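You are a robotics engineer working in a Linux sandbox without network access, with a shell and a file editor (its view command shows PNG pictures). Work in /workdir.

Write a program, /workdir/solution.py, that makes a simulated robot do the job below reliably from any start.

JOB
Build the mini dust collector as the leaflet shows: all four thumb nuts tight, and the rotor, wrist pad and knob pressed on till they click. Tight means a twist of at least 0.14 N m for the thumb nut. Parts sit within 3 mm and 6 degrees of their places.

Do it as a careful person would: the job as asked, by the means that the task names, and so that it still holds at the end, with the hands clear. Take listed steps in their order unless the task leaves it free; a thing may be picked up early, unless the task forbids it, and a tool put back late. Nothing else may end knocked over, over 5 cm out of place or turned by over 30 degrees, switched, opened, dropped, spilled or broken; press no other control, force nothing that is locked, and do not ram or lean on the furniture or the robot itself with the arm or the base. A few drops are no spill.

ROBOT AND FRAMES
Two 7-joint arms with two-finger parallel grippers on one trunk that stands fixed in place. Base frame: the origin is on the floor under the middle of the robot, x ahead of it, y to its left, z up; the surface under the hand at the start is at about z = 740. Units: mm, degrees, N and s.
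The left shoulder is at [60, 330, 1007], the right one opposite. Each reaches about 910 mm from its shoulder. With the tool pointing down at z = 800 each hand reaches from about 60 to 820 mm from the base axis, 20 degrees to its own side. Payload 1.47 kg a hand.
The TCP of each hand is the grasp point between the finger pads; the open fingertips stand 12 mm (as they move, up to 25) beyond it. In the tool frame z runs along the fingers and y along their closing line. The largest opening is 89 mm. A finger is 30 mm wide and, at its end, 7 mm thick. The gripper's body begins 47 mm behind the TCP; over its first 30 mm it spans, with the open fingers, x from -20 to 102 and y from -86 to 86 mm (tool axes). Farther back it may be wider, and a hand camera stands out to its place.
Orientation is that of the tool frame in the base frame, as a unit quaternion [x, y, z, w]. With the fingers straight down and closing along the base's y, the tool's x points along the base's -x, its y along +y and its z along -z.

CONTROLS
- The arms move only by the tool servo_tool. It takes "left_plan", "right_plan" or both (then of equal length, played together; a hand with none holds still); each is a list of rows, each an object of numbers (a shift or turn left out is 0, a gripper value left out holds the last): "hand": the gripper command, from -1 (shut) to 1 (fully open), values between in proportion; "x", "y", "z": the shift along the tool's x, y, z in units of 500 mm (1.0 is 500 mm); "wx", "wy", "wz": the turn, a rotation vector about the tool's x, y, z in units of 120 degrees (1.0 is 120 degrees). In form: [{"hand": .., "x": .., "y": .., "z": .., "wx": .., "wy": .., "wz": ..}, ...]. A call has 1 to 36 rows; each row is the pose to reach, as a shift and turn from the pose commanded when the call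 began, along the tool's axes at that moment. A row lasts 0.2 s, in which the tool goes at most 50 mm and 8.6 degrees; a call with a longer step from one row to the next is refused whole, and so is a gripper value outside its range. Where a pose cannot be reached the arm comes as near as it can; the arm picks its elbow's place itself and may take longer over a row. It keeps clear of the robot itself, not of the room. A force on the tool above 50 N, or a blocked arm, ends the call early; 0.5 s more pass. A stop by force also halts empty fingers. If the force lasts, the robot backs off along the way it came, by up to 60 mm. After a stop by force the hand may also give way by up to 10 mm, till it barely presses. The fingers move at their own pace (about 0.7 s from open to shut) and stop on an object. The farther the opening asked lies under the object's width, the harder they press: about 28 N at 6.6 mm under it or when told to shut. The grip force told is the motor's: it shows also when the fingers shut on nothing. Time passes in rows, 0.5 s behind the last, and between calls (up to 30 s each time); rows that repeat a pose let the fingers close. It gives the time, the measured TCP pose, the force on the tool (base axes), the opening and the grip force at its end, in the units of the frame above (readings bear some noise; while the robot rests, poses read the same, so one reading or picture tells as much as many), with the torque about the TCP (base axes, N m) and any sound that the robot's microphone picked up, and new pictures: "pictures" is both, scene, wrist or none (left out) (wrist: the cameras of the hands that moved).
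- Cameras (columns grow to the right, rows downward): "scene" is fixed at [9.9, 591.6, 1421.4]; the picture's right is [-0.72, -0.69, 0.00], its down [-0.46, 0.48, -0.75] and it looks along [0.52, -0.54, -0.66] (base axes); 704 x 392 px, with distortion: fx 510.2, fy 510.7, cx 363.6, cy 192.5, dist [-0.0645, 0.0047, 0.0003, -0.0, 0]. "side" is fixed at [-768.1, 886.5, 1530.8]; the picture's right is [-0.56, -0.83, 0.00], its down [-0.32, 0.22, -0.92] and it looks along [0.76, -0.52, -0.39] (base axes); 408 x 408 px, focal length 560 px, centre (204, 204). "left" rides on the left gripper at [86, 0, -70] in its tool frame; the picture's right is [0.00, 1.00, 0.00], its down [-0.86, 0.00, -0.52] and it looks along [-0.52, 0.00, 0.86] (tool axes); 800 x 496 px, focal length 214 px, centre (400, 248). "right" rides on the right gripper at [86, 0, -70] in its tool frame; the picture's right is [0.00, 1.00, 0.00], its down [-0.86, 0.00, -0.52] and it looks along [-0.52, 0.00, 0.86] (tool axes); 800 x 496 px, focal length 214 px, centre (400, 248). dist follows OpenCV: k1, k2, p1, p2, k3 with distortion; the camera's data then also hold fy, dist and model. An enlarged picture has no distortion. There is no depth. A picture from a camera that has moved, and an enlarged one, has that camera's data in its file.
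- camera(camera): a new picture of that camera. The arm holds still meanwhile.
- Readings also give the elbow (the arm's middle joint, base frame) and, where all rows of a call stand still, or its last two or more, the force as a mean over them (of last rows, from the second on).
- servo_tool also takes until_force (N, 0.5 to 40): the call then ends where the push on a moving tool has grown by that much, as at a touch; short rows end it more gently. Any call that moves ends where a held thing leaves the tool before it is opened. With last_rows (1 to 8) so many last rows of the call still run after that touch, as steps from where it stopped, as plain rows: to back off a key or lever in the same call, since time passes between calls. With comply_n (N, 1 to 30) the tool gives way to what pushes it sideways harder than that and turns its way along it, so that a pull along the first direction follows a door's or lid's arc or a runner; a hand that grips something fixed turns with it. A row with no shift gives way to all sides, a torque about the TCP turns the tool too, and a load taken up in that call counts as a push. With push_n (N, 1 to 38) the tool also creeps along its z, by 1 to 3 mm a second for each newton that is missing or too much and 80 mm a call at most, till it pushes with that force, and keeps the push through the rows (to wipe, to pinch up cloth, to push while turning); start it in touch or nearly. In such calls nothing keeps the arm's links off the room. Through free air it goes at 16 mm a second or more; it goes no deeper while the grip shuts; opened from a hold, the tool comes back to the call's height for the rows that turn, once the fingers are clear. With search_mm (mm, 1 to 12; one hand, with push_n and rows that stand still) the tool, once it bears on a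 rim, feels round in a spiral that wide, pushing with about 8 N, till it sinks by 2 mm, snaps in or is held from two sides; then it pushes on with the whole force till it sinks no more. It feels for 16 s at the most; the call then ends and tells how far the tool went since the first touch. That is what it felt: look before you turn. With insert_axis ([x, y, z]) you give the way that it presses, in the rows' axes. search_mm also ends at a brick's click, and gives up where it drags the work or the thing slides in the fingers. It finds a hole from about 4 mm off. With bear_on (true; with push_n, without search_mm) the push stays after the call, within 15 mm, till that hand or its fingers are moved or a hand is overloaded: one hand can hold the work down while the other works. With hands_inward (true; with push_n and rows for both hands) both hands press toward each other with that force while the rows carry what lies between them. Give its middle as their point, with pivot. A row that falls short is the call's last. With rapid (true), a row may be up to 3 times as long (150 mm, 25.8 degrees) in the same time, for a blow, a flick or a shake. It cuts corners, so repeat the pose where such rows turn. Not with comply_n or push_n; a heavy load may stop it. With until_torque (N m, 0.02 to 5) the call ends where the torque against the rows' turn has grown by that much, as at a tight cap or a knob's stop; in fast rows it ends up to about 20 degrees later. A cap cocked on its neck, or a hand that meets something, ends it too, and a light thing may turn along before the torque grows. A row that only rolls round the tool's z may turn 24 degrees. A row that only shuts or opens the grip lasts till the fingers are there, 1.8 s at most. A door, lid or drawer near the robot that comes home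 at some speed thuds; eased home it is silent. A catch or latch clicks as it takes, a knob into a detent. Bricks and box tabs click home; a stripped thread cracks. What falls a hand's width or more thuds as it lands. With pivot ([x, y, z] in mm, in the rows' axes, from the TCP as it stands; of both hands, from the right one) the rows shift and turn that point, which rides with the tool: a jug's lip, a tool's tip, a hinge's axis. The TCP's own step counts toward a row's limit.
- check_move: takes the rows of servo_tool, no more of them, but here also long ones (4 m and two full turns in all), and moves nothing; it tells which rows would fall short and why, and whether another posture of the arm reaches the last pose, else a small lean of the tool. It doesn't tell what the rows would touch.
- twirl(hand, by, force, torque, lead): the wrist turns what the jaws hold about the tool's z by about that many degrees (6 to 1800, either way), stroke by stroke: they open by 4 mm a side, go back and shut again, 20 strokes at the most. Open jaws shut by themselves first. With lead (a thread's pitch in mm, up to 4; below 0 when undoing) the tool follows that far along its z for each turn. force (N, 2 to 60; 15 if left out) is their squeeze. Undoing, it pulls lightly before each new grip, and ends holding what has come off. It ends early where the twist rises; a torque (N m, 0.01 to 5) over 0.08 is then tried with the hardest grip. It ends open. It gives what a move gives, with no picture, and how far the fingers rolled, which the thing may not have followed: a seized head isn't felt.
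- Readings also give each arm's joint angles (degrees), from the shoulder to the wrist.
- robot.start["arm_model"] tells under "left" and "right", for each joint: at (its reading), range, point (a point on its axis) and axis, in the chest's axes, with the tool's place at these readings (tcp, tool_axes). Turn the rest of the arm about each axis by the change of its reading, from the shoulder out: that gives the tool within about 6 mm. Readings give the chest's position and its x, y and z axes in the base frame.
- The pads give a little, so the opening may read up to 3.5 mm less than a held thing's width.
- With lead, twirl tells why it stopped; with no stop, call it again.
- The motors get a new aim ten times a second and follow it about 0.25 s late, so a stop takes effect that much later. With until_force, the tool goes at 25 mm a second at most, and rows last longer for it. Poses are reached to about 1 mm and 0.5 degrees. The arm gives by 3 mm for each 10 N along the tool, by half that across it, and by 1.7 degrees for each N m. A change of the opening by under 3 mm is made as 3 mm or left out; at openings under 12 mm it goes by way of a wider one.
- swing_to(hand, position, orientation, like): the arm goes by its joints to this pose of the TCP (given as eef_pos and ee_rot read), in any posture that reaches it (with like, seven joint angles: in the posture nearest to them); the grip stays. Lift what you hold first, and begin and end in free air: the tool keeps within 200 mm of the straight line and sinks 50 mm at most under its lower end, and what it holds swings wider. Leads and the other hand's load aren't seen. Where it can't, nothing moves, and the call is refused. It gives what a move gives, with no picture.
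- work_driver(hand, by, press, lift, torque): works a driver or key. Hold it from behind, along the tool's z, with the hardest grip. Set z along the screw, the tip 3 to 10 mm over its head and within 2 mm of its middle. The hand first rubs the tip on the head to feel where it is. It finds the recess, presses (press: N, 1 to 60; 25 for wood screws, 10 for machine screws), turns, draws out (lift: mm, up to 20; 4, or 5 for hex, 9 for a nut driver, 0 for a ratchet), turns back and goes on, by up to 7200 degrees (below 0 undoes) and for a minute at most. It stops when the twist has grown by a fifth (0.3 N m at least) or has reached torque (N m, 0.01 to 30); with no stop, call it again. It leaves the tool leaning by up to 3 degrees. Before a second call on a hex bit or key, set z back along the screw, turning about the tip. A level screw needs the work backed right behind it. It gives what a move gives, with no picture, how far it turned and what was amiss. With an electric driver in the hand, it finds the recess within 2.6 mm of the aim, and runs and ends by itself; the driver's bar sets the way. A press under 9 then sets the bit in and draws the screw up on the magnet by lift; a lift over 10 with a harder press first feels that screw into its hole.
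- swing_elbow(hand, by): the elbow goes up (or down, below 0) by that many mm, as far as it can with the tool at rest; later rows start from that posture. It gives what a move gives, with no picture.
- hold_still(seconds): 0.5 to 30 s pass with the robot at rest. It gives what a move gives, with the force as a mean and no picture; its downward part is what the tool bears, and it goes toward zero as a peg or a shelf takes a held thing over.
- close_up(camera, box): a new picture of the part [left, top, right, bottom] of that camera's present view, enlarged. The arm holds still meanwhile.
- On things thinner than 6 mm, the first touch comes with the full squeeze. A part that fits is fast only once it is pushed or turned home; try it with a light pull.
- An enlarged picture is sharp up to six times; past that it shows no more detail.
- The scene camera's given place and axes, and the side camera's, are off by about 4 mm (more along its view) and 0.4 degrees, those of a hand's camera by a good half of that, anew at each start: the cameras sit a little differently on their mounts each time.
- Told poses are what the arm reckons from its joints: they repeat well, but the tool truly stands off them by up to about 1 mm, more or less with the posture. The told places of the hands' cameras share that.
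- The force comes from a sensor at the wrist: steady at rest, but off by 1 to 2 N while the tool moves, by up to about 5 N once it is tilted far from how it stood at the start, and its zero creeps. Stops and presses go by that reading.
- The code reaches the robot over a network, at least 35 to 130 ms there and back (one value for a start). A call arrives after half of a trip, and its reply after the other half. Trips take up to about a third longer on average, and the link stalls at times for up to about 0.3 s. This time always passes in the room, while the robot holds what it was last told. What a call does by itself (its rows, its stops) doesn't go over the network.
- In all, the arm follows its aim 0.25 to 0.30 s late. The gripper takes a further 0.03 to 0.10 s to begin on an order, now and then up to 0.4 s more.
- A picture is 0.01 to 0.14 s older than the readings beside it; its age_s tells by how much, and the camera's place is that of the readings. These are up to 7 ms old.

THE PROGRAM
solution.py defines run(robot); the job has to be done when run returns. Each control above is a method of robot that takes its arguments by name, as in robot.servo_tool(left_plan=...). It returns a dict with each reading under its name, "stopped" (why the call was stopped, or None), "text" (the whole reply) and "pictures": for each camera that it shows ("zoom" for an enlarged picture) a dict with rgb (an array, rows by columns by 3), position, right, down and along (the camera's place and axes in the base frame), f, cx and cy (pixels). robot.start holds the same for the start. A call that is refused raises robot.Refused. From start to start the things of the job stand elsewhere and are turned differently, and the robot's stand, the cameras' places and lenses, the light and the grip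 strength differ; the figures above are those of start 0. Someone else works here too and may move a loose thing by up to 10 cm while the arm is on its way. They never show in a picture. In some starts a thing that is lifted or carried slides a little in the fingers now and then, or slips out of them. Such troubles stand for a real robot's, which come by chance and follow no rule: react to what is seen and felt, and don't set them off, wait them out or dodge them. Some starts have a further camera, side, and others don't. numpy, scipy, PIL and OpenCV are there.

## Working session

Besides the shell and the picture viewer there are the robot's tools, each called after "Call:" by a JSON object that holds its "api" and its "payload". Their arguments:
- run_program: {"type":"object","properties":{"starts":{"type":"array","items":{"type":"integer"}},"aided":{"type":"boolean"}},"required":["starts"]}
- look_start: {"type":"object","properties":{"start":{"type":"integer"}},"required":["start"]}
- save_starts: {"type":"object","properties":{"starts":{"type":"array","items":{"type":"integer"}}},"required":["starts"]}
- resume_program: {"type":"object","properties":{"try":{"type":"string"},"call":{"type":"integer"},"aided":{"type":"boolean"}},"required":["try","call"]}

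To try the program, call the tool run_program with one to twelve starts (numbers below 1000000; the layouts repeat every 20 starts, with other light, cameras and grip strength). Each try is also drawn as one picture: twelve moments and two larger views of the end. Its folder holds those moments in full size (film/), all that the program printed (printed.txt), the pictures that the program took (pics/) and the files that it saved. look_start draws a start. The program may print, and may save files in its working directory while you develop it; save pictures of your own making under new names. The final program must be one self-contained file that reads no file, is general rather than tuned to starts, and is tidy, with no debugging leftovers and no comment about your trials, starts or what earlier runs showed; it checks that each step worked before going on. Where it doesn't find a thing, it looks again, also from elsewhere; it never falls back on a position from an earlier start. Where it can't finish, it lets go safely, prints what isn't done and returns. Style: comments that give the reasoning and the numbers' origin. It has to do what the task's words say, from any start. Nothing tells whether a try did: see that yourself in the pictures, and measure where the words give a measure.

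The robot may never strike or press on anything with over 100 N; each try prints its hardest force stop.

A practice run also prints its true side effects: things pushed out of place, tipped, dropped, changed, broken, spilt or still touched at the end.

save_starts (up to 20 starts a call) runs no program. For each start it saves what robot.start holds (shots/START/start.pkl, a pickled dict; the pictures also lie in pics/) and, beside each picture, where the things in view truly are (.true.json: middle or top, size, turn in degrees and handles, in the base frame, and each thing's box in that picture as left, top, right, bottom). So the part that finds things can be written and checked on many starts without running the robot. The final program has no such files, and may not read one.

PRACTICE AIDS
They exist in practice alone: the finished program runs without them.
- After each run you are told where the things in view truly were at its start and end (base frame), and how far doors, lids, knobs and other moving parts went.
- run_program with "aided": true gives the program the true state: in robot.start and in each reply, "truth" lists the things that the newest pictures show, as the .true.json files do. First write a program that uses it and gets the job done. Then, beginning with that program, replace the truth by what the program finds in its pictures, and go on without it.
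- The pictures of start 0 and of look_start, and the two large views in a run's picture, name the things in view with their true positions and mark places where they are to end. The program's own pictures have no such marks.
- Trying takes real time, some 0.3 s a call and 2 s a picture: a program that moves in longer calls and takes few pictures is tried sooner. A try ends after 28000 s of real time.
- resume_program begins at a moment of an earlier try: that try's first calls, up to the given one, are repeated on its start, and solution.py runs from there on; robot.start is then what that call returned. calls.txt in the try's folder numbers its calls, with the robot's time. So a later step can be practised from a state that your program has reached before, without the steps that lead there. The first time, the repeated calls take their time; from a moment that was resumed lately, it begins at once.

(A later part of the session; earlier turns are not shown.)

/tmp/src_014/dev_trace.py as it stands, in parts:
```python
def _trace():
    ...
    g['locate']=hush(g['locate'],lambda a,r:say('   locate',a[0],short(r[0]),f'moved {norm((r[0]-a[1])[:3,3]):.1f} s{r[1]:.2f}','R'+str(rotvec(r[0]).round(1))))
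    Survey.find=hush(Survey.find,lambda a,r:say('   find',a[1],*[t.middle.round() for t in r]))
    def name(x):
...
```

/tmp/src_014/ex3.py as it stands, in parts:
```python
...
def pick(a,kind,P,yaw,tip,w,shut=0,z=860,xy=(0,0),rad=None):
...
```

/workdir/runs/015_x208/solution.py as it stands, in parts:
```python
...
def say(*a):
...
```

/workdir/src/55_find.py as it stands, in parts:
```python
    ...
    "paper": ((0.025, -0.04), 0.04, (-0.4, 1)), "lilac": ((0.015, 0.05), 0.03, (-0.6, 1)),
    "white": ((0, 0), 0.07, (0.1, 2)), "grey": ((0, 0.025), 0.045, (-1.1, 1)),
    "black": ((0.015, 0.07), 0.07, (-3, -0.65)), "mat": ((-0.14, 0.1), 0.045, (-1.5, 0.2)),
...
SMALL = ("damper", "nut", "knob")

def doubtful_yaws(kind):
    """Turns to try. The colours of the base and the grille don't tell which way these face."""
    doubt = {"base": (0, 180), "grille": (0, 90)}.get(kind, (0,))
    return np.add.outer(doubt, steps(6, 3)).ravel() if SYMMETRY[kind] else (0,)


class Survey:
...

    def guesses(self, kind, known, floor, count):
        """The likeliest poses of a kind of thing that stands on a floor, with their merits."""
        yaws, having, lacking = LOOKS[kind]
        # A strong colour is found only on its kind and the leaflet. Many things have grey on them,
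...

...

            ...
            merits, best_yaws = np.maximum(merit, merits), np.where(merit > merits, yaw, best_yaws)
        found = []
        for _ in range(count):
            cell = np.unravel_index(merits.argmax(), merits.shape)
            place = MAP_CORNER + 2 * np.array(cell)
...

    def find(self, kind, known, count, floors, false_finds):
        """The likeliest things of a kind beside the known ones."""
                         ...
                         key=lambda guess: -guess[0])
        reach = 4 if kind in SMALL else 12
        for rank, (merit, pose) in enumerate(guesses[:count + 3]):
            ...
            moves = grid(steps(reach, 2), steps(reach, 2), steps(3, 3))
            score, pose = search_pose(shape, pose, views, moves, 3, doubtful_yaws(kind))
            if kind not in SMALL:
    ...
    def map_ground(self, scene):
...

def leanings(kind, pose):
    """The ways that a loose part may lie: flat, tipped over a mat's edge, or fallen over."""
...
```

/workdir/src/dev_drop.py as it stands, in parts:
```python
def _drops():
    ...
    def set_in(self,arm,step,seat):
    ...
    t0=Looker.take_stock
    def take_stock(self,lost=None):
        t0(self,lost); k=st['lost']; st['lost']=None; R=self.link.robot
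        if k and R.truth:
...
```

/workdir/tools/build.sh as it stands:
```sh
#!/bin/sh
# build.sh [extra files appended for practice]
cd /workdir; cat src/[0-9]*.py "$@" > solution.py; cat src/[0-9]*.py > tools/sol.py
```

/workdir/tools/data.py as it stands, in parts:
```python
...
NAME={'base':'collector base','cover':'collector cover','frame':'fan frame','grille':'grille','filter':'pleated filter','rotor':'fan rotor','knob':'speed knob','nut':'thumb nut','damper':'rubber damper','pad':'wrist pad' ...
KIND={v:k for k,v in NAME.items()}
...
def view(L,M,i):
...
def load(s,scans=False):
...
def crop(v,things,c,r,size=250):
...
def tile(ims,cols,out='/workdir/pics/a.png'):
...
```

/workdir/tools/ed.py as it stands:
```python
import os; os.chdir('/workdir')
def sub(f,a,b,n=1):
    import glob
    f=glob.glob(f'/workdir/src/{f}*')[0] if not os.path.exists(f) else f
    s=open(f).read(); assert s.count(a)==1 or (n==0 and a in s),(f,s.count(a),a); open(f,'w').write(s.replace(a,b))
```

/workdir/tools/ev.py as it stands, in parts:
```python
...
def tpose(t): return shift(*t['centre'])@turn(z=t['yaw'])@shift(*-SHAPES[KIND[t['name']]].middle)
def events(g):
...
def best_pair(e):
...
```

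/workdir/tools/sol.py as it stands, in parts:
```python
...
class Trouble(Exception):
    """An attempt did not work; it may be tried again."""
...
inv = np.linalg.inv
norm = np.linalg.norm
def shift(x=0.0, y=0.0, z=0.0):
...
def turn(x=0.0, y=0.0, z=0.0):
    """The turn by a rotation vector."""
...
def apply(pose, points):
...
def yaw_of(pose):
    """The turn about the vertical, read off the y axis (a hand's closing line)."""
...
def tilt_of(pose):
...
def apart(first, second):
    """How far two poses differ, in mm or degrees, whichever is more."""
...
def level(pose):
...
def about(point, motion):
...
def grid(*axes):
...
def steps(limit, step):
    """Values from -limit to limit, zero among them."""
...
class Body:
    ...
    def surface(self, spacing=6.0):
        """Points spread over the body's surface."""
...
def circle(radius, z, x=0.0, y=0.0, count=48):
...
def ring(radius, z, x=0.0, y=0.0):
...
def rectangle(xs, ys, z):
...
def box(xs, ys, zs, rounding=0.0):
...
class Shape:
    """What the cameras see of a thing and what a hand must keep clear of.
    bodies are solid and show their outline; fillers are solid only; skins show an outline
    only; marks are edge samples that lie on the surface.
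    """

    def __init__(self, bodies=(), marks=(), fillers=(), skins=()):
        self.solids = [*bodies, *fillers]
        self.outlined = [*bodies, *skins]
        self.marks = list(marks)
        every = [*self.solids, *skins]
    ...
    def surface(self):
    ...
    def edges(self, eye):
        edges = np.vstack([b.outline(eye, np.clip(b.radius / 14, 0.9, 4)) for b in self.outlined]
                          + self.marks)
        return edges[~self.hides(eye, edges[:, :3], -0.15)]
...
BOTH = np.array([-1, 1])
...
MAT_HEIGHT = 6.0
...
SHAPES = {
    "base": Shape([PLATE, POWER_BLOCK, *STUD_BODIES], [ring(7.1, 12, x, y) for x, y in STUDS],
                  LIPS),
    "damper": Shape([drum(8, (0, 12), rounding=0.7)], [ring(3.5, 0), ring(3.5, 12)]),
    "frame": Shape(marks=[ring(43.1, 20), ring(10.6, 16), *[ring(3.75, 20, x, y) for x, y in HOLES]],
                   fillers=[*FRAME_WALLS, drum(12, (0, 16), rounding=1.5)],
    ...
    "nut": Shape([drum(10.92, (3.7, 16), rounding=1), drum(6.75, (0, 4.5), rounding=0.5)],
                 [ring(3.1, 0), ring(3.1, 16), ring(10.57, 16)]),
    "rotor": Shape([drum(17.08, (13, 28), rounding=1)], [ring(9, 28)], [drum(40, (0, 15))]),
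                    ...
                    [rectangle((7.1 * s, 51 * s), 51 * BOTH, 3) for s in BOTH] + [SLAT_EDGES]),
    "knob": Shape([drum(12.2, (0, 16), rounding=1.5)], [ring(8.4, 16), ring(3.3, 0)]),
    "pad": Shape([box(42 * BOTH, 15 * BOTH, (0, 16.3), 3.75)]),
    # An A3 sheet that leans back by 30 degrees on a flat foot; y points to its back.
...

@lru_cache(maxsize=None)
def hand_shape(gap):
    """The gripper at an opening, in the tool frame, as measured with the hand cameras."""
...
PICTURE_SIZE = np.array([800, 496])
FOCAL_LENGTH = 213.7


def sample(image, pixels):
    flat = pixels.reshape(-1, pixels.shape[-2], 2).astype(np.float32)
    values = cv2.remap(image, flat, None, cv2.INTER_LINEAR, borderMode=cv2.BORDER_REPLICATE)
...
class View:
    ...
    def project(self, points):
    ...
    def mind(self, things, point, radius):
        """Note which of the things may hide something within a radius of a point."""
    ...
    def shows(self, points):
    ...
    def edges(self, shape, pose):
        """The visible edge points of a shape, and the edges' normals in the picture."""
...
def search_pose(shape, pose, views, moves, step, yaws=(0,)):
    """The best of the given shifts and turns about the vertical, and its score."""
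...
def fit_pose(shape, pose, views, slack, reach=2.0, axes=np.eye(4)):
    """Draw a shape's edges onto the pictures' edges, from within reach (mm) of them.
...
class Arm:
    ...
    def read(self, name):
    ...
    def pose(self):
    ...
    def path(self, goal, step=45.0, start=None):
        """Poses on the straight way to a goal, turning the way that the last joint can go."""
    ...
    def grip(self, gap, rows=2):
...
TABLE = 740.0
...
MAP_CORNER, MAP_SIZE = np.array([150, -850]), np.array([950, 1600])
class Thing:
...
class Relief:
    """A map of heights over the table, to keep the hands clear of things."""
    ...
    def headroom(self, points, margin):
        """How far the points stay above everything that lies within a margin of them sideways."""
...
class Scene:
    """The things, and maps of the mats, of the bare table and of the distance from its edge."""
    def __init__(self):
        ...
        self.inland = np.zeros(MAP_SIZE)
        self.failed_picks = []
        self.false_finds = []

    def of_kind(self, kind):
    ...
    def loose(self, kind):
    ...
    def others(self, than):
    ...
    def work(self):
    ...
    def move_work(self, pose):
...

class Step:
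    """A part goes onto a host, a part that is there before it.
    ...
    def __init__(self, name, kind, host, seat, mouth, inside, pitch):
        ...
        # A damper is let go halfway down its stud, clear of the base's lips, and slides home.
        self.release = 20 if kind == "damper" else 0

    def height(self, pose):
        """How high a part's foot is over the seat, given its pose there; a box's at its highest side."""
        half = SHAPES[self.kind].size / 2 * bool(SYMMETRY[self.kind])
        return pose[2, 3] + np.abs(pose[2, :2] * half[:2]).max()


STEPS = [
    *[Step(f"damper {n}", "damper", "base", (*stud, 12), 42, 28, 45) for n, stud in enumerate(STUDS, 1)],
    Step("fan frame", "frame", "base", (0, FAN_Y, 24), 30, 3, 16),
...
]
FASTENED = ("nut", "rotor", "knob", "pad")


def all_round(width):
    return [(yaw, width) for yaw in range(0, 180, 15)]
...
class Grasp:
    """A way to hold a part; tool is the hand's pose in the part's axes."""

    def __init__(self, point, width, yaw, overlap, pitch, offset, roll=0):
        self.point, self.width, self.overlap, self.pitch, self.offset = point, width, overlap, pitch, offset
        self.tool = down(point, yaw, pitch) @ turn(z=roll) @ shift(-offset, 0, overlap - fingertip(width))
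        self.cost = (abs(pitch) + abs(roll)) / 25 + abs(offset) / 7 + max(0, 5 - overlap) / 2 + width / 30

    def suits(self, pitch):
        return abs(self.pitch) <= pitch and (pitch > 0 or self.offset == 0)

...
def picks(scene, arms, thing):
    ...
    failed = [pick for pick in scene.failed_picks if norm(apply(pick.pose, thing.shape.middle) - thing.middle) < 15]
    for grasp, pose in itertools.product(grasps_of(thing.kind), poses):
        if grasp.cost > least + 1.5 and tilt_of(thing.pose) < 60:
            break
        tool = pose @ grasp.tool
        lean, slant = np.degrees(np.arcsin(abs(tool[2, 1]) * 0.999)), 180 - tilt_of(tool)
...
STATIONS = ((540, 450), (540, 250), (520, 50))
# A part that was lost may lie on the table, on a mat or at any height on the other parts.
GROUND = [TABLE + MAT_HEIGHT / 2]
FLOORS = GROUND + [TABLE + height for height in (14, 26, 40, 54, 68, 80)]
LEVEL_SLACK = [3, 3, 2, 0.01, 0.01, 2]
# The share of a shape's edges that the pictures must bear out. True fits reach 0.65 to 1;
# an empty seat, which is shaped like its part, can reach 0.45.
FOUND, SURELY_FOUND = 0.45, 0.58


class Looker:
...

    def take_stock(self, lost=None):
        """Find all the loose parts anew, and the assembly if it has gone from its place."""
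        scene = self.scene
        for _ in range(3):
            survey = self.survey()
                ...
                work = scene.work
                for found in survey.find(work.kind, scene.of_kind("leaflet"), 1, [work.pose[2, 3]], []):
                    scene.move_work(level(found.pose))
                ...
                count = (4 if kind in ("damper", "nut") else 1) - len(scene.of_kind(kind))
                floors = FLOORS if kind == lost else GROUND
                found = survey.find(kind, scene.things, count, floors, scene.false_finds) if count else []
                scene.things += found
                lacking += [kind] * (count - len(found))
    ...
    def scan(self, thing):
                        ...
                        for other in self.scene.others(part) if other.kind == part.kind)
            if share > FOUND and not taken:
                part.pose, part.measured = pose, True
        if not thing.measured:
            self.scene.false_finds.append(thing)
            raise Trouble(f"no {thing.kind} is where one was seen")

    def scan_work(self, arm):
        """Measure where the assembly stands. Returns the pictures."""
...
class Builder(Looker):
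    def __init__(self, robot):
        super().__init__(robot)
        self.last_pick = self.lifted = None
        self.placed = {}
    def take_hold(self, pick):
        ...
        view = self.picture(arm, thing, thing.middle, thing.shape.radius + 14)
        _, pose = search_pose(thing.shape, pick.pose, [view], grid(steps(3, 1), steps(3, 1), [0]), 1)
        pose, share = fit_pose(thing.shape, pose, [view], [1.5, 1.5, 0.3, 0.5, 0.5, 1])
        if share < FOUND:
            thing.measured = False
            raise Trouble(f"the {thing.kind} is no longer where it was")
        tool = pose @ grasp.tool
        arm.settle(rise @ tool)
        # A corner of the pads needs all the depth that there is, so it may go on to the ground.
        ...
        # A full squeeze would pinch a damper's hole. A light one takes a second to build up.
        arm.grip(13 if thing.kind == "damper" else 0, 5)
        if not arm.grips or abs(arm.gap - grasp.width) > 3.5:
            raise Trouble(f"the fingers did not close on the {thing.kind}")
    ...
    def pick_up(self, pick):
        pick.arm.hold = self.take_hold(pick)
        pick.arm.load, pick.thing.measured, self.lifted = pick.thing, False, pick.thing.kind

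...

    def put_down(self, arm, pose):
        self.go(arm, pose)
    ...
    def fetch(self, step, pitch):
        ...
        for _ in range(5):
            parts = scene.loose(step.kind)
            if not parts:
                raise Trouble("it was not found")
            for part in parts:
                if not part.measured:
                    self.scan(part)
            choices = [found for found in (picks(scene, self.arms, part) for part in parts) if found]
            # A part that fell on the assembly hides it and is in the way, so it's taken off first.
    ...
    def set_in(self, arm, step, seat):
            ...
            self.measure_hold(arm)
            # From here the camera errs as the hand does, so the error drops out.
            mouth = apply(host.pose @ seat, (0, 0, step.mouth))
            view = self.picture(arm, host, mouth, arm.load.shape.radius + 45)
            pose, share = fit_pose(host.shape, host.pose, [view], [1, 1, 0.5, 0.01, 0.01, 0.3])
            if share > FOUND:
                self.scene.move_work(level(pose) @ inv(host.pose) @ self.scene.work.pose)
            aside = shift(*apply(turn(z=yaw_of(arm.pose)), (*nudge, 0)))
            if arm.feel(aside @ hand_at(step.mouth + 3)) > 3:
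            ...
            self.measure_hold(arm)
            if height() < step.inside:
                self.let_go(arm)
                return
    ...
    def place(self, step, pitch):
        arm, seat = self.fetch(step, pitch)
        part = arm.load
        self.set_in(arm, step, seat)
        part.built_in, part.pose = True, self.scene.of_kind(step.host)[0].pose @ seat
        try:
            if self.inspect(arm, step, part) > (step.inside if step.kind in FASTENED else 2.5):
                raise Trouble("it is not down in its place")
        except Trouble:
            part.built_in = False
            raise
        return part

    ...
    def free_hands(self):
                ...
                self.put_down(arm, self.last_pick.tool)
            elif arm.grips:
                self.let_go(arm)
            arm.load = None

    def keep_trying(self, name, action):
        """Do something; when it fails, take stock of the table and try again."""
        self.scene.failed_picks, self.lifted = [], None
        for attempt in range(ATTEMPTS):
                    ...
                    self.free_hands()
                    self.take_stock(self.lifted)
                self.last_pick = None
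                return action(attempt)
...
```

```bash
cd /workdir; export PYTHONPATH=$PYTHONPATH:tools; python - <<'E'
from ed import *
s=open('src/55_find.py').read()
i=s.index('def leanings')
s=s[:i]+'''def tippings(tilts, step):
    """Turns that tip a thing by each of the tilts to all sides, about a step apart."""
    return [turn(*tilt * way) for tilt in tilts
            for way in circle(1, 0, count=max(1, round(360 * np.sin(np.radians(tilt)) / step)))[1:]]


def leanings(kind, pose, fallen):
    """The ways that a loose part may lie: flat, tipped over a mat's edge, leaning or fallen over."""
    shape = SHAPES[kind]
    if kind in SMALL:
        turns = tippings(range(0, 181, 18) if fallen else (0, 18, 36, 90), 18)
    elif kind == "pad":
        turns = [turn(z=yaw) @ turn(y=lean) @ turn(x=tip) for yaw in steps(5, 5)
                 for lean in steps(30 * fallen, 10) for tip in steps(90 if fallen else 15, 15)]
    elif fallen:
        turns = [tip @ turn(z=yaw) for tip in tippings(range(0, 46, 9), 9) for yaw in doubtful_yaws(kind, 6)]
    else:
        turns = [turn(z=yaw) for yaw in doubtful_yaws(kind, 3)]
    middle = shift(*apply(pose, shape.middle)) @ turn(z=yaw_of(pose))
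    return [middle @ each @ shift(*-shape.middle) for each in turns]


def locate(kind, pose, views):
    """A loose part's pose from close pictures, within 12 mm of a guess, and the share borne out."""
    shape, small = SHAPES[kind], kind in SMALL
    slack = [3, 3, 3, 15, 15, 15] if small else [4, 4, 4, 6, 6, 4]

    def fit(guess):
        for reach in (2, 1) if small else (6, 3, 1):
            guess, share = fit_pose(shape, guess, views, slack, reach)
        return guess, share

    def best_of(guesses, moves, step, count):
        tries = sorted((search_pose(shape, guess, views, moves, step) for guess in guesses),
                       key=lambda found: -found[0])
        return max((fit(guess) for _, guess in tries[:count]), key=evidence)

    def evidence(found):
        """Edges that are borne out count for a pose, the others against it."""
        return (found[1] - 0.5) * sum(len(view.edges(shape, found[0])[0]) for view in views)

    best = best_of(leanings(kind, pose, False), grid(*[steps(4, 2)] * 3), 2, 3)
    if best[1] < 0.75:
        # The wide pictures put a leaning part too low.
        step = 3 if small else 4
        moves = grid(steps(3 * step, step), steps(3 * step, step), np.arange(-3, 7) * step)
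        best = max(best, best_of(leanings(kind, pose, True), moves, step, 8), key=evidence)
    if kind in ("nut", "knob", "pad"):
        best = max(best, fit(best[0] @ about(shape.solids[0].middle, turn(x=180))), key=evidence)
    # Most parts lie flat, so that is believed unless a tilt fits clearly better.
    flat = shift(*apply(best[0], shape.middle)) @ turn(z=yaw_of(best[0])) @ shift(*-shape.middle)
    flat = fit_pose(shape, flat, views, [2, 2, 2, 0.01, 0.01, 2])
    return flat if flat[1] > best[1] - 0.04 and (tilt_of(best[0]) < 90 or kind == "damper") else best
'''
s=s.replace('def doubtful_yaws(kind):','def doubtful_yaws(kind, step):').replace('steps(6, 3)).ravel() if','steps(6, step)).ravel() if').replace('3, doubtful_yaws(kind))','3, doubtful_yaws(kind, 3))')
open('src/55_find.py','w').write(s)
sub('20','''"pad": Shape([box(42 * BOTH, 15 * BOTH, (0, 16.3), 3.75)]),''','''"pad": Shape([box(42 * BOTH, 15 * BOTH, (0, 16.3), 3.75)], [rectangle(25.5 * BOTH, 4.5 * BOTH, 0)]),''')
E
cat > tools/t7.py <<'E'
"""locate on dropped parts"""
from ev import *
ims=[]
def things_of(e):
    out=[]
    for t in e['T']:
        if t is e['t'] or t['tilt']>5: continue
        k=KIND[t['name']];out.append(Thing(k,shift(*t['centre'][:2],t['foot_top_z'][0])@turn(z=t['yaw'])))
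    return out
if __name__=='__main__':
  for e in events(sys.argv[1]):
    if len(sys.argv)>2 and e['id'] not in sys.argv[2:] and e['kind'] not in sys.argv[2:]: continue
    V=best_pair(e);k=e['kind'];t=e['t'];sh=SHAPES[k]
    if not V: print(e['id'],k,'no pair');continue
    f=[np.array([float(x) for x in m.split()]) for m in re.findall(r'\[(.*?)\]',e['found'][0])]
    c=min(f,key=lambda x:norm(x-t['centre']))
    if norm(c-t['centre'])>40: c=np.array(t['centre'])
    P=shift(*c)@turn(z=t['yaw']+3)@shift(*-sh.middle)
    for v in V: v.mind(things_of(e),c,sh.radius)
    t0=time.time();Q,s=locate(k,P,V);d=apply(Q,sh.middle)-t['centre'];dt=tilt_of(Q)-t['tilt']
    if k=='damper': dt=min(abs(dt),abs(180-tilt_of(Q)-t['tilt']))
    bad=norm(d)>3.5 or abs(dt)>7 or s<.7
    if bad or time.time()-t0>3 or len(sys.argv)>2: print(e['id'],k,'t',t['tilt'],f'-> {tilt_of(Q):.0f} d{d.round(1)} s{s:.2f} {time.time()-t0:.0f}s','BAD'*int(bad),flush=True)
    if bad: ims+=[crop(v,[(sh,Q)],t['centre'],sh.radius*1.2+12) for v in V]
  if ims: tile(ims,6)
E
sh tools/build.sh; python tools/t7.py '017_*'
```

```text
224:1460 grille no pair
224:1544 grille no pair
225:771 nut t 158 -> 18 d[ 0.1  1.8 -3.5] s0.87 0s BAD
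225:1653 cover t 20 -> 19 d[ 0.2 -0.2  0. ] s0.99 8s 
226:693 nut t 57 -> 58 d[ 0.6 -0.2  0.3] s0.89 4s 
226:1310 cover t 26 -> 26 d[ 0.5 -0.3 -0.6] s0.97 9s 
229:533 frame t 36 -> 36 d[ 0.  -0.9 -0.3] s0.93 7s 
232:1409 grille no pair
238:134 damper t 90 -> 81 d[-0.6  0.7  1.6] s0.71 2s BAD
238:1250 nut t 86 -> 126 d[ 3.  -1.1  1.1] s0.64 4s BAD
238:1404 rotor no pair
238:1595 cover t 16 -> 16 d[ 0.1 -0.4  0.1] s0.98 8s 
239:1181 nut t 0 -> 0 d[-15.   0. -32.] s0.00 1s BAD
```

View /workdir/pics/a.png

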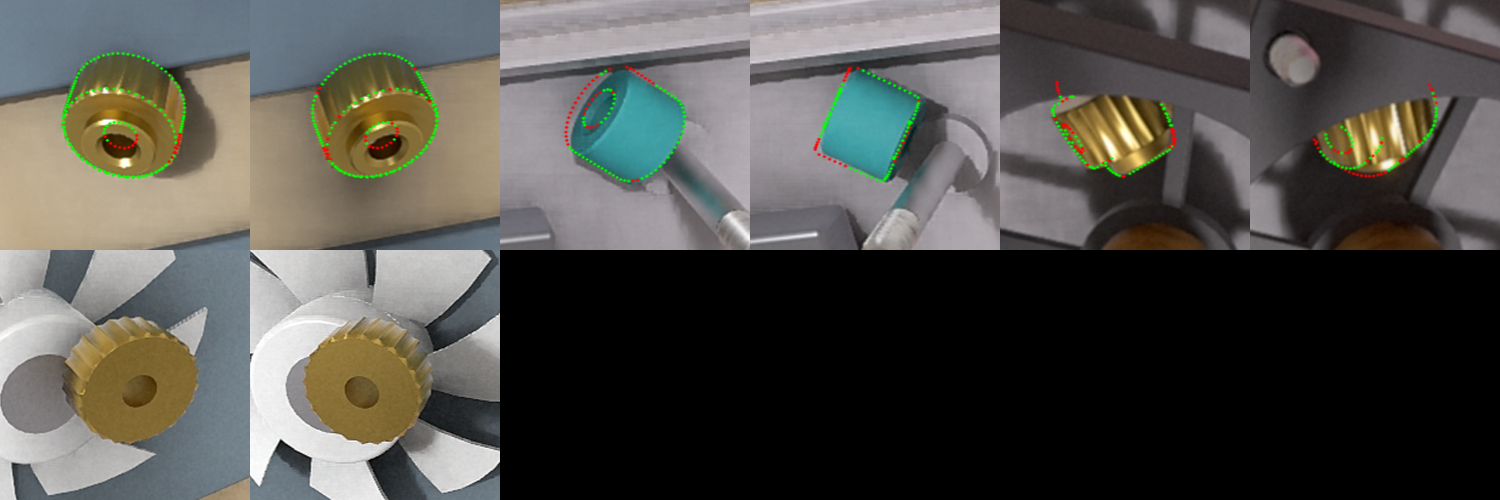

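```bash
cd /workdir; export PYTHONPATH=$PYTHONPATH:tools; python - <<'E'
from ed import *
sub('20','''    only; marks are edge samples that lie on the surface.
''','''    only; marks are edge samples that lie on the surface, and soles are marks on the underside.
''')
sub('20','fillers=(), skins=()):','fillers=(), skins=(), soles=()):')
sub('20','self.marks = list(marks)','self.marks, self.soles = list(marks), list(soles)')
sub('20','''                          + self.marks)''','''                          + self.marks + (self.soles if eye[2] < 0 else []))''')
sub('20','[ring(3.1, 0), ring(3.1, 16), ring(10.57, 16)]),','[ring(3.1, 16), ring(10.57, 16)], soles=[ring(3.1, 0.8), ring(6.5, 0), ring(10.57, 3.7)]),')
sub('20','[ring(8.4, 16), ring(3.3, 0)]),','[ring(8.4, 16)], soles=[ring(3.3, 0)]),')
sub('20','3.75)], [rectangle(25.5','3.75)], soles=[rectangle(25.5')
E
cat > tools/t8.py <<'E'
"""find on dropped parts"""
from t7 import *
for e in events(sys.argv[1]):
    if len(sys.argv)>2 and e['id'] not in sys.argv[2:] and e['kind'] not in sys.argv[2:]: continue
    su=Survey([view(e['L'],e['M'],i) for i in e['cams']]);k=e['kind']
    known=things_of(e)
    for f in FLOORS: print(e['id'],k,e['t']['centre'],f,[(round(m,2),*P[:2,3].round().tolist()) for m,P in su.guesses(k,known,f,3)])
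E
sh tools/build.sh; python tools/t7.py '017_*' nut knob; python tools/t8.py '017_start239' 239:1181 239:1972;  python tools/t8.py '017_start232' 232:1409
```

```text
225:597 nut t 90 -> 90 d[ 0.5  0.1 -1. ] s0.84 1s 
225:771 nut t 158 -> 161 d[0.1 0.5 0.2] s0.85 0s 
226:525 nut t 82 -> 82 d[0.3 0.1 0.5] s0.87 1s 
226:598 nut t 5 -> 0 d[-0.1 -0.2 -0.1] s0.87 1s 
226:693 nut t 57 -> 58 d[ 0.6 -0.2  0.3] s0.89 3s 
231:795 nut t 180 -> 179 d[-0.  -0.  -0.1] s0.95 1s 
232:730 nut t 0 -> 0 d[0.2 0.6 0.3] s0.81 1s 
238:942 nut t 180 -> 179 d[-0.   0.5  0.1] s0.81 2s 
238:1250 nut t 86 -> 143 d[ 1.6 -1.7  2.6] s0.69 3s BAD
239:993 nut t 157 -> 159 d[-0.5 -0.5  0.3] s0.79 1s 
239:1181 nut t 0 -> 0 d[-15.   0. -32.] s0.00 1s BAD
239:2509 knob t 27 -> 26 d[-0.8  0.7  1.3] s0.87 0s 
239:2565 knob t 0 -> 0 d[ 0.  -0.3  0.3] s0.97 1s 
239:1181 nut [407.0, 30.0, 782.0] 743.0 [(0.69, 516.0, -42.0), (0.54, 394.0, 30.0), (0.23, 1064.0, -364.0)]
239:1181 nut [407.0, 30.0, 782.0] 754.0 [(0.7, 516.0, -42.0), (0.67, 398.0, 32.0), (0.22, 1048.0, -360.0)]
239:1181 nut [407.0, 30.0, 782.0] 766.0 [(0.73, 402.0, 30.0), (0.67, 516.0, -42.0), (0.24, 1086.0, -478.0)]
239:1181 nut [407.0, 30.0, 782.0] 780.0 [(0.71, 406.0, 28.0), (0.63, 516.0, -42.0), (0.24, 1084.0, -468.0)]
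239:1181 nut [407.0, 30.0, 782.0] 794.0 [(0.57, 412.0, 28.0), (0.55, 516.0, -44.0), (0.3, 1058.0, -456.0)]
239:1181 nut [407.0, 30.0, 782.0] 808.0 [(0.45, 518.0, -46.0), (0.37, 416.0, 24.0), (0.36, 1032.0, -446.0)]
239:1181 nut [407.0, 30.0, 782.0] 820.0 [(0.39, 1008.0, -436.0), (0.37, 518.0, -44.0), (0.35, 422.0, 12.0)]
239:1972 rotor [482.0, -112.0, 801.0] 743.0 [(0.33, 460.0, -836.0), (0.32, 1070.0, -102.0), (0.31, 1070.0, 68.0)]
239:1972 rotor [482.0, -112.0, 801.0] 754.0 [(0.39, 462.0, -830.0), (0.36, 570.0, -830.0), (0.32, 710.0, -828.0)]
239:1972 rotor [482.0, -112.0, 801.0] 766.0 [(0.45, 466.0, -822.0), (0.4, 572.0, -822.0), (0.34, 710.0, -822.0)]
239:1972 rotor [482.0, -112.0, 801.0] 780.0 [(0.48, 466.0, -816.0), (0.42, 570.0, -822.0), (0.35, 758.0, -822.0)]
239:1972 rotor [482.0, -112.0, 801.0] 794.0 [(0.48, 470.0, -814.0), (0.41, 568.0, -814.0), (0.34, 730.0, -814.0)]
239:1972 rotor [482.0, -112.0, 801.0] 808.0 [(0.43, 464.0, -806.0), (0.38, 568.0, -810.0), (0.32, 1070.0, -176.0)]
239:1972 rotor [482.0, -112.0, 801.0] 820.0 [(0.41, 466.0, -784.0), (0.34, 554.0, -790.0), (0.32, 676.0, -776.0)]
232:1409 grille [657.0, -253.0, 748.0] 743.0 [(0.26, 206.0, -790.0), (0.24, 1040.0, 30.0), (0.23, 282.0, -764.0)]
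232:1409 grille [657.0, -253.0, 748.0] 754.0 [(0.26, 208.0, -748.0), (0.24, 488.0, 72.0), (0.23, 1038.0, 30.0)]
232:1409 grille [657.0, -253.0, 748.0] 766.0 [(0.26, 208.0, -744.0), (0.24, 170.0, -294.0), (0.24, 652.0, -778.0)]
232:1409 grille [657.0, -253.0, 748.0] 780.0 [(0.31, 176.0, -304.0), (0.29, 178.0, -224.0), (0.28, 178.0, -384.0)]
232:1409 grille [657.0, -253.0, 748.0] 794.0 [(0.37, 184.0, -310.0), (0.34, 186.0, -230.0), (0.32, 184.0, -134.0)]
232:1409 grille [657.0, -253.0, 748.0] 808.0 [(0.42, 192.0, -288.0), (0.4, 536.0, -64.0), (0.39, 188.0, -368.0)]
232:1409 grille [657.0, -253.0, 748.0] 820.0 [(0.47, 194.0, -316.0), (0.45, 198.0, -230.0), (0.4, 194.0, -150.0)]
```

```bash
cd /workdir; export PYTHONPATH=$PYTHONPATH:tools; python - <<'E'
from t7 import *
for e in events('017_*'):
    if e['kind'] in('grille','rotor') or e['id'] in('224:187','231:795','232:730'):
        su=Survey([view(e['L'],e['M'],i) for i in e['cams']])
        for k,pts in(('grille',band(50*BOTH,50*BOTH,3)),('rotor',spot(14,28))):
          if e['kind'] in('grille','rotor') and k!=e['kind']: continue
          t=[t for t in e['T'] if t['name']==NAME[k]][0];P=apply(tpose(t),pts);o=[]
          for v,ti in zip(su.views,su.tints):
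            m=v.shows(P)
            if m.mean()>.7 and norm((v.pose[:3,3]-P[0])[:2])<400: o.append(np.median(sample(ti,v.project(P))[m],0))
          print(e['id'],k,t['foot_top_z'][0],*o)
E
```

```text
224:187 grille 746.0 [ 0.01  0.04 -0.31] [ 0.01  0.03 -0.47]
224:187 rotor 746.0 [0.01 0.01 0.02] [0.01 0.02 0.17] [-0.01  0.03  0.4 ] [-0.04  0.03  0.41]
224:1460 grille 740.0 [ 0.05 -0.01 -0.15] [ 0.11 -0.09 -0.25]
224:1544 grille 740.0 [0.04 0.03 0.07] [ 0.05  0.   -0.03] [ 0.08 -0.05 -0.33] [ 0.06  0.   -0.55]
225:1468 rotor 746.0 [ 0.01  0.01 -0.  ] [0.01 0.02 0.05] [-0.01  0.02  0.29] [-0.01  0.02  0.47]
225:1525 rotor 741.0 [0.01 0.01 0.11] [0.   0.01 0.3 ] [-0.01  0.01  0.53]
231:795 grille 740.0 [ 0.02  0.03 -0.29] [ 0.02  0.01 -0.48]
231:795 rotor 746.0 [0.01 0.01 0.  ] [0.01 0.01 0.14] [-0.03  0.03  0.66] [-0.03 -0.03  0.58]
231:1471 grille 740.0 [ 0.01  0.04 -0.07] [ 0.02  0.02 -0.3 ] [ 0.01  0.03 -0.25]
232:730 grille 746.0 [-0.04  0.07 -0.44] [-0.04  0.06 -0.53]
232:730 rotor 746.0 [-0.   -0.    0.14] [0.01 0.01 0.15] [-0.01  0.02  0.39] [-0.   -0.03  0.54]
232:1409 grille 740.0 [ 0.04 -0.01  0.04] [ 0.07 -0.05 -0.18] [ 0.09 -0.09 -0.4 ]
238:1404 rotor 735.0 [ 0.02 -0.01 -0.11] [0.   0.01 0.28] [-0.    0.02  0.24] [0.   0.   0.14]
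239:1892 rotor 766.0 [0.03 0.01 0.02] [0.02 0.01 0.08] [0.01 0.01 0.2 ] [ 0.02 -0.    0.12]
239:1972 rotor 770.0 [ 0.03  0.01 -0.  ] [ 0.02  0.01 -0.05] [0.   0.02 0.34] [0.02 0.   0.2 ]
```

```bash
cd /workdir; export PYTHONPATH=$PYTHONPATH:tools; python - <<'E'
from ed import *
# ---- finding
sub('55','"grey": ((0, 0.025), 0.045, (-1.1, 1))','"grey": ((0.025, 0), 0.085, (-0.8, 0.2))')
sub('55','''    def guesses(self, kind, known, floor, count):
        """The likeliest poses of a kind of thing that stands on a floor, with their merits."""
''','''    def guesses(self, kind, known, floor, count, likely):
        """The best poses for a kind of thing that stands on a floor, with their merits."""
''')
sub('55','''        found = []
        for _ in range(count):
''','''        found, merits = [], np.float32(merits * likely)
        for _ in range(count):
''')
s=open('src/55_find.py').read()
a=s.index('    def find(');b=s.index('        reach = 4 if kind in SMALL else 12')
s=s[:a]+'''    def find(self, scene, kind, known, count, ground=TABLE + MAT_HEIGHT / 2):
        """The likeliest things of a kind beside the known ones."""
        shape, found, table = SHAPES[kind], [], scene.inland[::2, ::2] > 0
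        guesses = self.guesses(kind, known, ground, count + 2, table)
        # Near where it was last held or seen higher up, a part may lie on top of others.
        cells = MAP_CORNER + 2 * np.indices(table.shape).transpose(1, 2, 0)
        perches = [np.exp(-(norm(cells - thing.middle[:2], axis=2) / 80) ** 2)
                   for thing in scene.perched if thing.kind == kind]
        if perches:
            for height in (14, 26, 40, 54, 68, 80):
                guesses += self.guesses(kind, known, TABLE + height, count, table * np.max(perches, axis=0))
            # It doesn't float, nor does a small part lie inside another.
            relief, margin = Relief(np.ones(MAP_SIZE), known), round(shape.radius) + 4
            guesses = [(merit * (0.3 if kind in SMALL and relief.headroom(pose[None, :3, 3], 0) < -9 else 1), pose)
                       for merit, pose in guesses if relief.headroom(pose[None, :3, 3], margin) < 7]
        doubts = [thing.middle for thing in scene.doubted if thing.kind == kind]
        guesses = sorted(((merit * 0.4 ** sum(norm((pose[:3, 3] - place)[:2]) < 15 for place in doubts), pose)
                          for merit, pose in guesses), key=lambda guess: -guess[0])
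'''+s[b:]
open('src/55_find.py','w').write(s)
sub('50','''        self.failed_picks = []
        self.false_finds = []
''','''        # Picks that failed, finds that a close look did not bear out, and parts last known off the ground.
        self.failed_picks, self.doubted, self.perched = [], [], []
''')
sub('80','''# A part that was lost may lie on the table, on a mat or at any height on the other parts.
GROUND = [TABLE + MAT_HEIGHT / 2]
FLOORS = GROUND + [TABLE + height for height in (14, 26, 40, 54, 68, 80)]
''','')
sub('80','''    def take_stock(self, lost=None):
        """Find all the loose parts anew, and the assembly if it has gone from its place."""
        scene = self.scene
''','''    def take_stock(self):
        """Find all the loose parts anew, and the assembly if it has gone from its place."""
        scene = self.scene
        scene.perched += [thing for thing in scene.things if not thing.built_in
                          and thing.middle[2] - thing.shape.middle[2] > TABLE + MAT_HEIGHT + 5]
''')
sub('80','survey.find(work.kind, scene.of_kind("leaflet"), 1, [work.pose[2, 3]], [])','survey.find(scene, work.kind, scene.of_kind("leaflet"), 1, work.pose[2, 3])')
sub('80','''                floors = FLOORS if kind == lost else GROUND
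                found = survey.find(kind, scene.things, count, floors, scene.false_finds) if count else []
''','''                found = survey.find(scene, kind, scene.things, count) if count else []
''')
sub('80','''            if share > FOUND and not taken:
                part.pose, part.measured = pose, True
        if not thing.measured:
            self.scene.false_finds.append(thing)
''','''            if part is thing and (taken or share < PLAINLY_FOUND):
                self.scene.doubted.append(Thing(part.kind, part.pose))
            if share > (FOUND if part is thing else PLAINLY_FOUND) and not taken:
                part.pose, part.measured = pose, True
        if not thing.measured:
''')
sub('80','''# The share of a shape's edges that the pictures must bear out. True fits reach 0.65 to 1;
# an empty seat, which is shaped like its part, can reach 0.45.
FOUND, SURELY_FOUND = 0.45, 0.58
''','')
sub('30','''FOCAL_LENGTH = 213.7
''','''FOCAL_LENGTH = 213.7
# Shares of a shape's edges that the pictures bear out. True fits reach 0.65 to 1; an empty
# seat, which is shaped like its part, can reach 0.45.
FOUND, SURELY_FOUND, PLAINLY_FOUND = 0.45, 0.58, 0.75
''')
sub('55','if best[1] < 0.75:','if best[1] < PLAINLY_FOUND:')
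sub('80','self.last_pick = self.lifted = None','self.last_pick = None')
sub('80','pick.arm.load, pick.thing.measured, self.lifted = pick.thing, False, pick.thing.kind','pick.arm.load, pick.thing.measured = pick.thing, False')
sub('80','self.scene.failed_picks, self.lifted = [], None','self.scene.failed_picks = []')
sub('80','self.take_stock(self.lifted)','self.take_stock()')
sub('80','''            elif arm.grips:
                self.let_go(arm)
            arm.load = None
''','''            elif arm.grips:
                self.let_go(arm)
            elif arm.load:
                arm.load.pose, arm.load = arm.pose @ arm.hold, None
''')
# ---- set_in: follow the host
sub('80','''            # From here the camera errs as the hand does, so the error drops out.
            mouth = apply(host.pose @ seat, (0, 0, step.mouth))
            view = self.picture(arm, host, mouth, arm.load.shape.radius + 45)
            pose, share = fit_pose(host.shape, host.pose, [view], [1, 1, 0.5, 0.01, 0.01, 0.3])
            if share > FOUND:
                self.scene.move_work(level(pose) @ inv(host.pose) @ self.scene.work.pose)
''','''            self.measure_host(arm, host, apply(host.pose @ seat, (0, 0, step.mouth)))
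''')
sub('80','''    def put_down(self, arm, pose):''','''    def measure_host(self, arm, host, point):
        """Find what a held part goes onto. Here the camera errs as the hand does, so that drops out."""
        view, fits = self.picture(arm, host, point, arm.load.shape.radius + 45), []
        for reach in (0, 6):
            moves = steps(reach, 1.5)
            _, pose = search_pose(host.shape, host.pose, [view], grid(moves, moves, [0]), 1.5, moves)
            fits.append(fit_pose(host.shape, pose, [view], [1, 1, 0.5, 0.01, 0.01, 0.3 + reach / 6]))
            if fits[-1][1] > SURELY_FOUND:
                break
        pose, share = max(fits, key=lambda fit: fit[1])
        if share < FOUND:
            raise Trouble("the assembly is no longer where it was")
        self.scene.move_work(level(pose) @ inv(host.pose) @ self.scene.work.pose)

    def put_down(self, arm, pose):''')
# ---- take_hold
sub('80','''        _, pose = search_pose(thing.shape, pick.pose, [view], grid(steps(3, 1), steps(3, 1), [0]), 1)
        pose, share = fit_pose(thing.shape, pose, [view], [1.5, 1.5, 0.3, 0.5, 0.5, 1])
        if share < FOUND:
            thing.measured = False
            raise Trouble(f"the {thing.kind} is no longer where it was")
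        tool = pose @ grasp.tool
''','''        pose = pick.pose
        if len(view.edges(thing.shape, thing.pose)[0]) > 40:
            _, seen = search_pose(thing.shape, thing.pose, [view], grid(steps(3, 1), steps(3, 1), [0]), 1)
            seen, share = fit_pose(thing.shape, seen, [view], [1.5, 1.5, 0.3, 0.5, 0.5, 1])
            if share < FOUND:
                thing.measured = False
                raise Trouble(f"the {thing.kind} is no longer where it was")
            pose = seen @ inv(thing.pose) @ pose
        tool = pose @ grasp.tool
''')
sub('80','''        arm.grip(13 if thing.kind == "damper" else 0, 5)
        if not arm.grips or abs(arm.gap - grasp.width) > 3.5:''','''        arm.grip(grasp.width - 3 if thing.kind == "damper" and grasp.exact else 0, 5)
        if not arm.grips or grasp.exact and abs(arm.gap - grasp.width) > 3.5:''')
# ---- already seated
sub('80','''            parts = scene.loose(step.kind)
            if not parts:
                raise Trouble("it was not found")
            for part in parts:
                if not part.measured:
                    self.scan(part)
''','''            parts = self.measured_parts(step.kind)
''')
sub('80','''    def scan_work(self, arm):''','''    def measured_parts(self, kind):
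        parts = self.scene.loose(kind)
        if not parts:
            raise Trouble("it was not found")
        for part in parts:
            if not part.measured:
                self.scan(part)
        return parts

    def scan_work(self, arm):''')
sub('80','''        arm, seat = self.fetch(step, pitch)
        part = arm.load
        self.set_in(arm, step, seat)
        part.built_in, part.pose = True, self.scene.of_kind(step.host)[0].pose @ seat
        try:
            if self.inspect(arm, step, part) > (step.inside if step.kind in FASTENED else 2.5):
''','''        # A part that slipped out of the fingers may have fallen right into its place.
        part = next((part for part in self.measured_parts(step.kind)
                     if step.has(inv(self.seat_of(step, part.pose)) @ part.pose)), None)
        if not part:
            arm, seat = self.fetch(step, pitch)
            part = arm.load
            self.set_in(arm, step, seat)
        part.built_in, part.pose = True, self.seat_of(step, part.pose)
        try:
            if self.inspect(self.active, step, part) > step.resting:
''')
sub('80','''            part.built_in = False
            raise
''','''            part.built_in = part.measured = False
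            raise
''')
sub('70','''        self.release = 20 if kind == "damper" else 0
''','''        self.release = 20 if kind == "damper" else 0
        self.resting = inside if kind in FASTENED else 2.5
''')
sub('70','''        return pose[2, 3] + np.abs(pose[2, :2] * half[:2]).max()
''','''        return pose[2, 3] + np.abs(pose[2, :2] * half[:2]).max()

    def has(self, pose):
        return norm(pose[:2, 3]) < 2.5 and tilt_of(pose) < 5 and self.height(pose) < self.resting - 0.5
''')
sub('70','''FASTENED = ("nut", "rotor", "knob", "pad")
''','')
sub('70','''class Step:''','''FASTENED = ("nut", "rotor", "knob", "pad")


class Step:''')
sub('80','''            if height() < step.inside:
''','''            if step.kind == "nut" and height() < 0:
                raise Trouble("it slides past the thread")
            if height() < step.inside:
''')
# ---- pinches
sub('70','''    """A way to hold a part; tool is the hand's pose in the part's axes."""

    def __init__(self, point, width, yaw, overlap, pitch, offset, roll=0):
        self.point, self.width, self.overlap, self.pitch, self.offset = point, width, overlap, pitch, offset
''','''    """A way to hold a part; tool is the hand's pose in the part's axes.

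    Unless the grasp is exact, the part may turn any way as the fingers shut.
    """

    def __init__(self, point, width, yaw, overlap, pitch, offset, roll=0, exact=True):
        self.point, self.width, self.overlap = point, width, overlap
        self.pitch, self.offset, self.exact = pitch, offset, exact
''')
sub('70','''        self.cost = (abs(pitch) + abs(roll)) / 25 + abs(offset) / 7 + max(0, 5 - overlap) / 2 + width / 30
''','''        self.cost = ((abs(pitch) + abs(roll)) / 25 + abs(offset) / 7 + max(0, 5 - overlap) / 2
                     + width / 30 + 9 * (not exact))
''')
sub('70','return abs(self.pitch) <= pitch and','return self.exact and abs(self.pitch) <= pitch and')
sub('70','''@lru_cache(maxsize=None)
def hand_surface''','''def pinches(thing):
    """Ways to get a small part out of a corner anyhow: grasps, with a level pose to lay them on."""
    points, middle = apply(thing.pose, thing.shape.surface), thing.shape.middle
    grasps = [Grasp(middle, round(np.ptp(points @ turn(z=yaw)[:3, 1])), yaw, *way, exact=False)
              for yaw in range(0, 360, 15) for way in itertools.product((3, 0), steps(30, 30), steps(12, 6))]
    return [(grasp, shift(*thing.middle - middle)) for grasp in grasps]


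@lru_cache(maxsize=None)
def hand_surface''')
sub('70','''    for grasp, pose in itertools.product(grasps_of(thing.kind), poses):
        if grasp.cost > least + 1.5 and tilt_of(thing.pose) < 60:
            break
''','''    ways = [*itertools.product(grasps_of(thing.kind), poses), *(pinches(thing) if thing.kind in SMALL else [])]
    for grasp, pose in ways:
        # A fallen part may need a dear grasp to be stood up again.
        if grasp.cost > least + 1.5 and (tilt_of(thing.pose) < 60 or not grasp.exact):
            continue
''')
E
python - <<'E'
p='/workdir/src/dev_drop.py'; s=open(p).read()
s=s.replace("def take_stock(self,lost=None):","def take_stock(self):").replace("t0(self,lost);","t0(self);")
open(p,'w').write(s)
p='/workdir/src/dev_trace.py'; s=open(p).read()
s=s.replace("say('   find',a[1]","say('   find',a[2]")
open(p,'w').write(s)
E
cat > tools/t8.py <<'E'
"""take_stock on the surveys after drops"""
from t7 import *
def built(e):
    b=tpose([t for t in e['T'] if t['name']==NAME['base']][0]);out=[Thing('base',b)];P={'base':b}
    for st in STEPS:
        if st.host not in P: continue
        seat=P[st.host]@st.seat
        for t in e['T']:
            if t['name']==NAME[st.kind] and t is not e['t'] and norm(apply(seat,SHAPES[st.kind].middle)-t['centre'])<4: out.append(Thing(st.kind,seat));P[st.kind]=seat;t['in']=1
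    for t in out: t.built_in=t.measured=True
    return out
def stock(e):
    lk=Looker.__new__(Looker);lk.scene=Scene();lk.arms=[]
    L,M=e['L'],e['M'];f='/workdir/pics/first_'+os.path.basename(e['d'])+'.pkl'
    if not os.path.exists(f):
        su=Survey([view(L,M,i) for i,c in enumerate(L) if c[0]=='camera' and c[1]['camera']!='scene'][:6]);su.map_ground(lk.scene)
        pickle.dump((np.packbits(lk.scene.mats),np.packbits(lk.scene.bare),su.find(lk.scene,'leaflet',[],1)[0].pose),open(f,'wb'))
    m,b,lf=pickle.load(open(f,'rb'));sc=lk.scene;sc.mats,sc.bare=(np.unpackbits(x).reshape(MAP_SIZE) for x in(m,b))
    k=e['kind'];at=e['at']+[0,0,10]
    if k=='cover': at=at+apply(turn(z=e['t']['yaw']),(0,64,-60))
    sc.things=built(e)+[Thing('leaflet',lf),Thing(k,shift(*at))]
    su=Survey([view(L,M,i) for i in e['cams']]);lk.survey=lambda:su;lk.take_stock();return sc
if __name__=='__main__':
  for e in events(sys.argv[1]):
    if len(sys.argv)>2 and e['id'] not in sys.argv[2:] and e['kind'] not in sys.argv[2:]: continue
    if not any(t['name']==NAME['base'] for t in e['T']): continue
    t0=time.time();sc=stock(e);bad=[]
    for t in e['T']:
        k=KIND[t['name']]
        if k=='base' or t.get('in'): continue
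        d=min((x.middle-t['centre'] for x in sc.loose(k)),key=norm,default=np.ones(3)*999)
        if norm(d[:2])>7 or abs(d[2])>(7 if k in SMALL else 20): bad.append((k,t['centre'],d.round()))
    p=np.argwhere(sc.inland>0)+MAP_CORNER
    print(e['id'],e['kind'],*bad,*([p.min(0),p.max(0)] if p[:,0].min()<240 else []),end='; ' if not bad else '\n',flush=True)
E
sh tools/build.sh; (python tools/t8.py '017_start22*' > /tmp/a.txt 2>&1 &  python tools/t8.py '017_start23*' > /tmp/b.txt 2>&1; wait); cat /tmp/a.txt; echo; cat /tmp/b.txt
```

```text
224:187 damper; 224:299 damper; 224:493 frame; 224:1175 cover; 224:1308 filter; 224:1362 filter; 224:1460 grille; 224:1544 grille; 225:154 damper; 225:230 damper ('rotor', [432.0, 122.0, 760.0], array([ -63., -835.,   -7.]))
225:597 nut; 225:771 nut; 225:1468 rotor; 225:1525 rotor; 225:1653 cover; 226:153 damper; 226:391 frame ('rotor', [556.0, 37.0, 760.0], array([-102., -839.,   -7.]))
226:525 nut; 226:598 nut; 226:693 nut ('rotor', [523.0, 33.0, 760.0], array([ -51., -836.,   -7.]))
226:1310 cover ('cover', [534.0, -150.0, 807.0], array([ -1.,  -5., -29.]))
229:228 damper; 229:295 damper; 229:533 frame; 
230:227 damper; 230:374 damper; 231:334 frame; 231:795 nut; 231:1299 filter; 231:1352 filter; 231:1471 grille; 232:148 damper; 232:255 damper; 232:489 frame; 232:730 nut; 232:1233 filter; 232:1309 filter; 232:1409 grille; 236:159 damper; 236:307 damper; 238:134 damper; 238:209 damper; 238:942 nut; 238:1250 nut; 238:1404 rotor ('rotor', [590.0, 88.0, 774.0], array([  3., -23.,   4.]))
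Not found on the table: damper
238:1595 cover ('damper', [527.0, 61.0, 756.0], array([999., 999., 999.])) ('rotor', [578.0, 84.0, 774.0], array([ 499., -768.,  -13.]))
239:150 damper; 239:716 frame; 239:993 nut; 239:1181 nut ('nut', [407.0, 30.0, 782.0], array([-11.,   4., -28.])) ('rotor', [393.0, 30.0, 760.0], array([ 136., -842.,   -7.]))
239:1892 rotor; 239:1972 rotor; 239:2248 filter; 239:2333 filter; 239:2509 knob; 239:2565 knob; 239:2710 pad; 239:2762 pad; 
```

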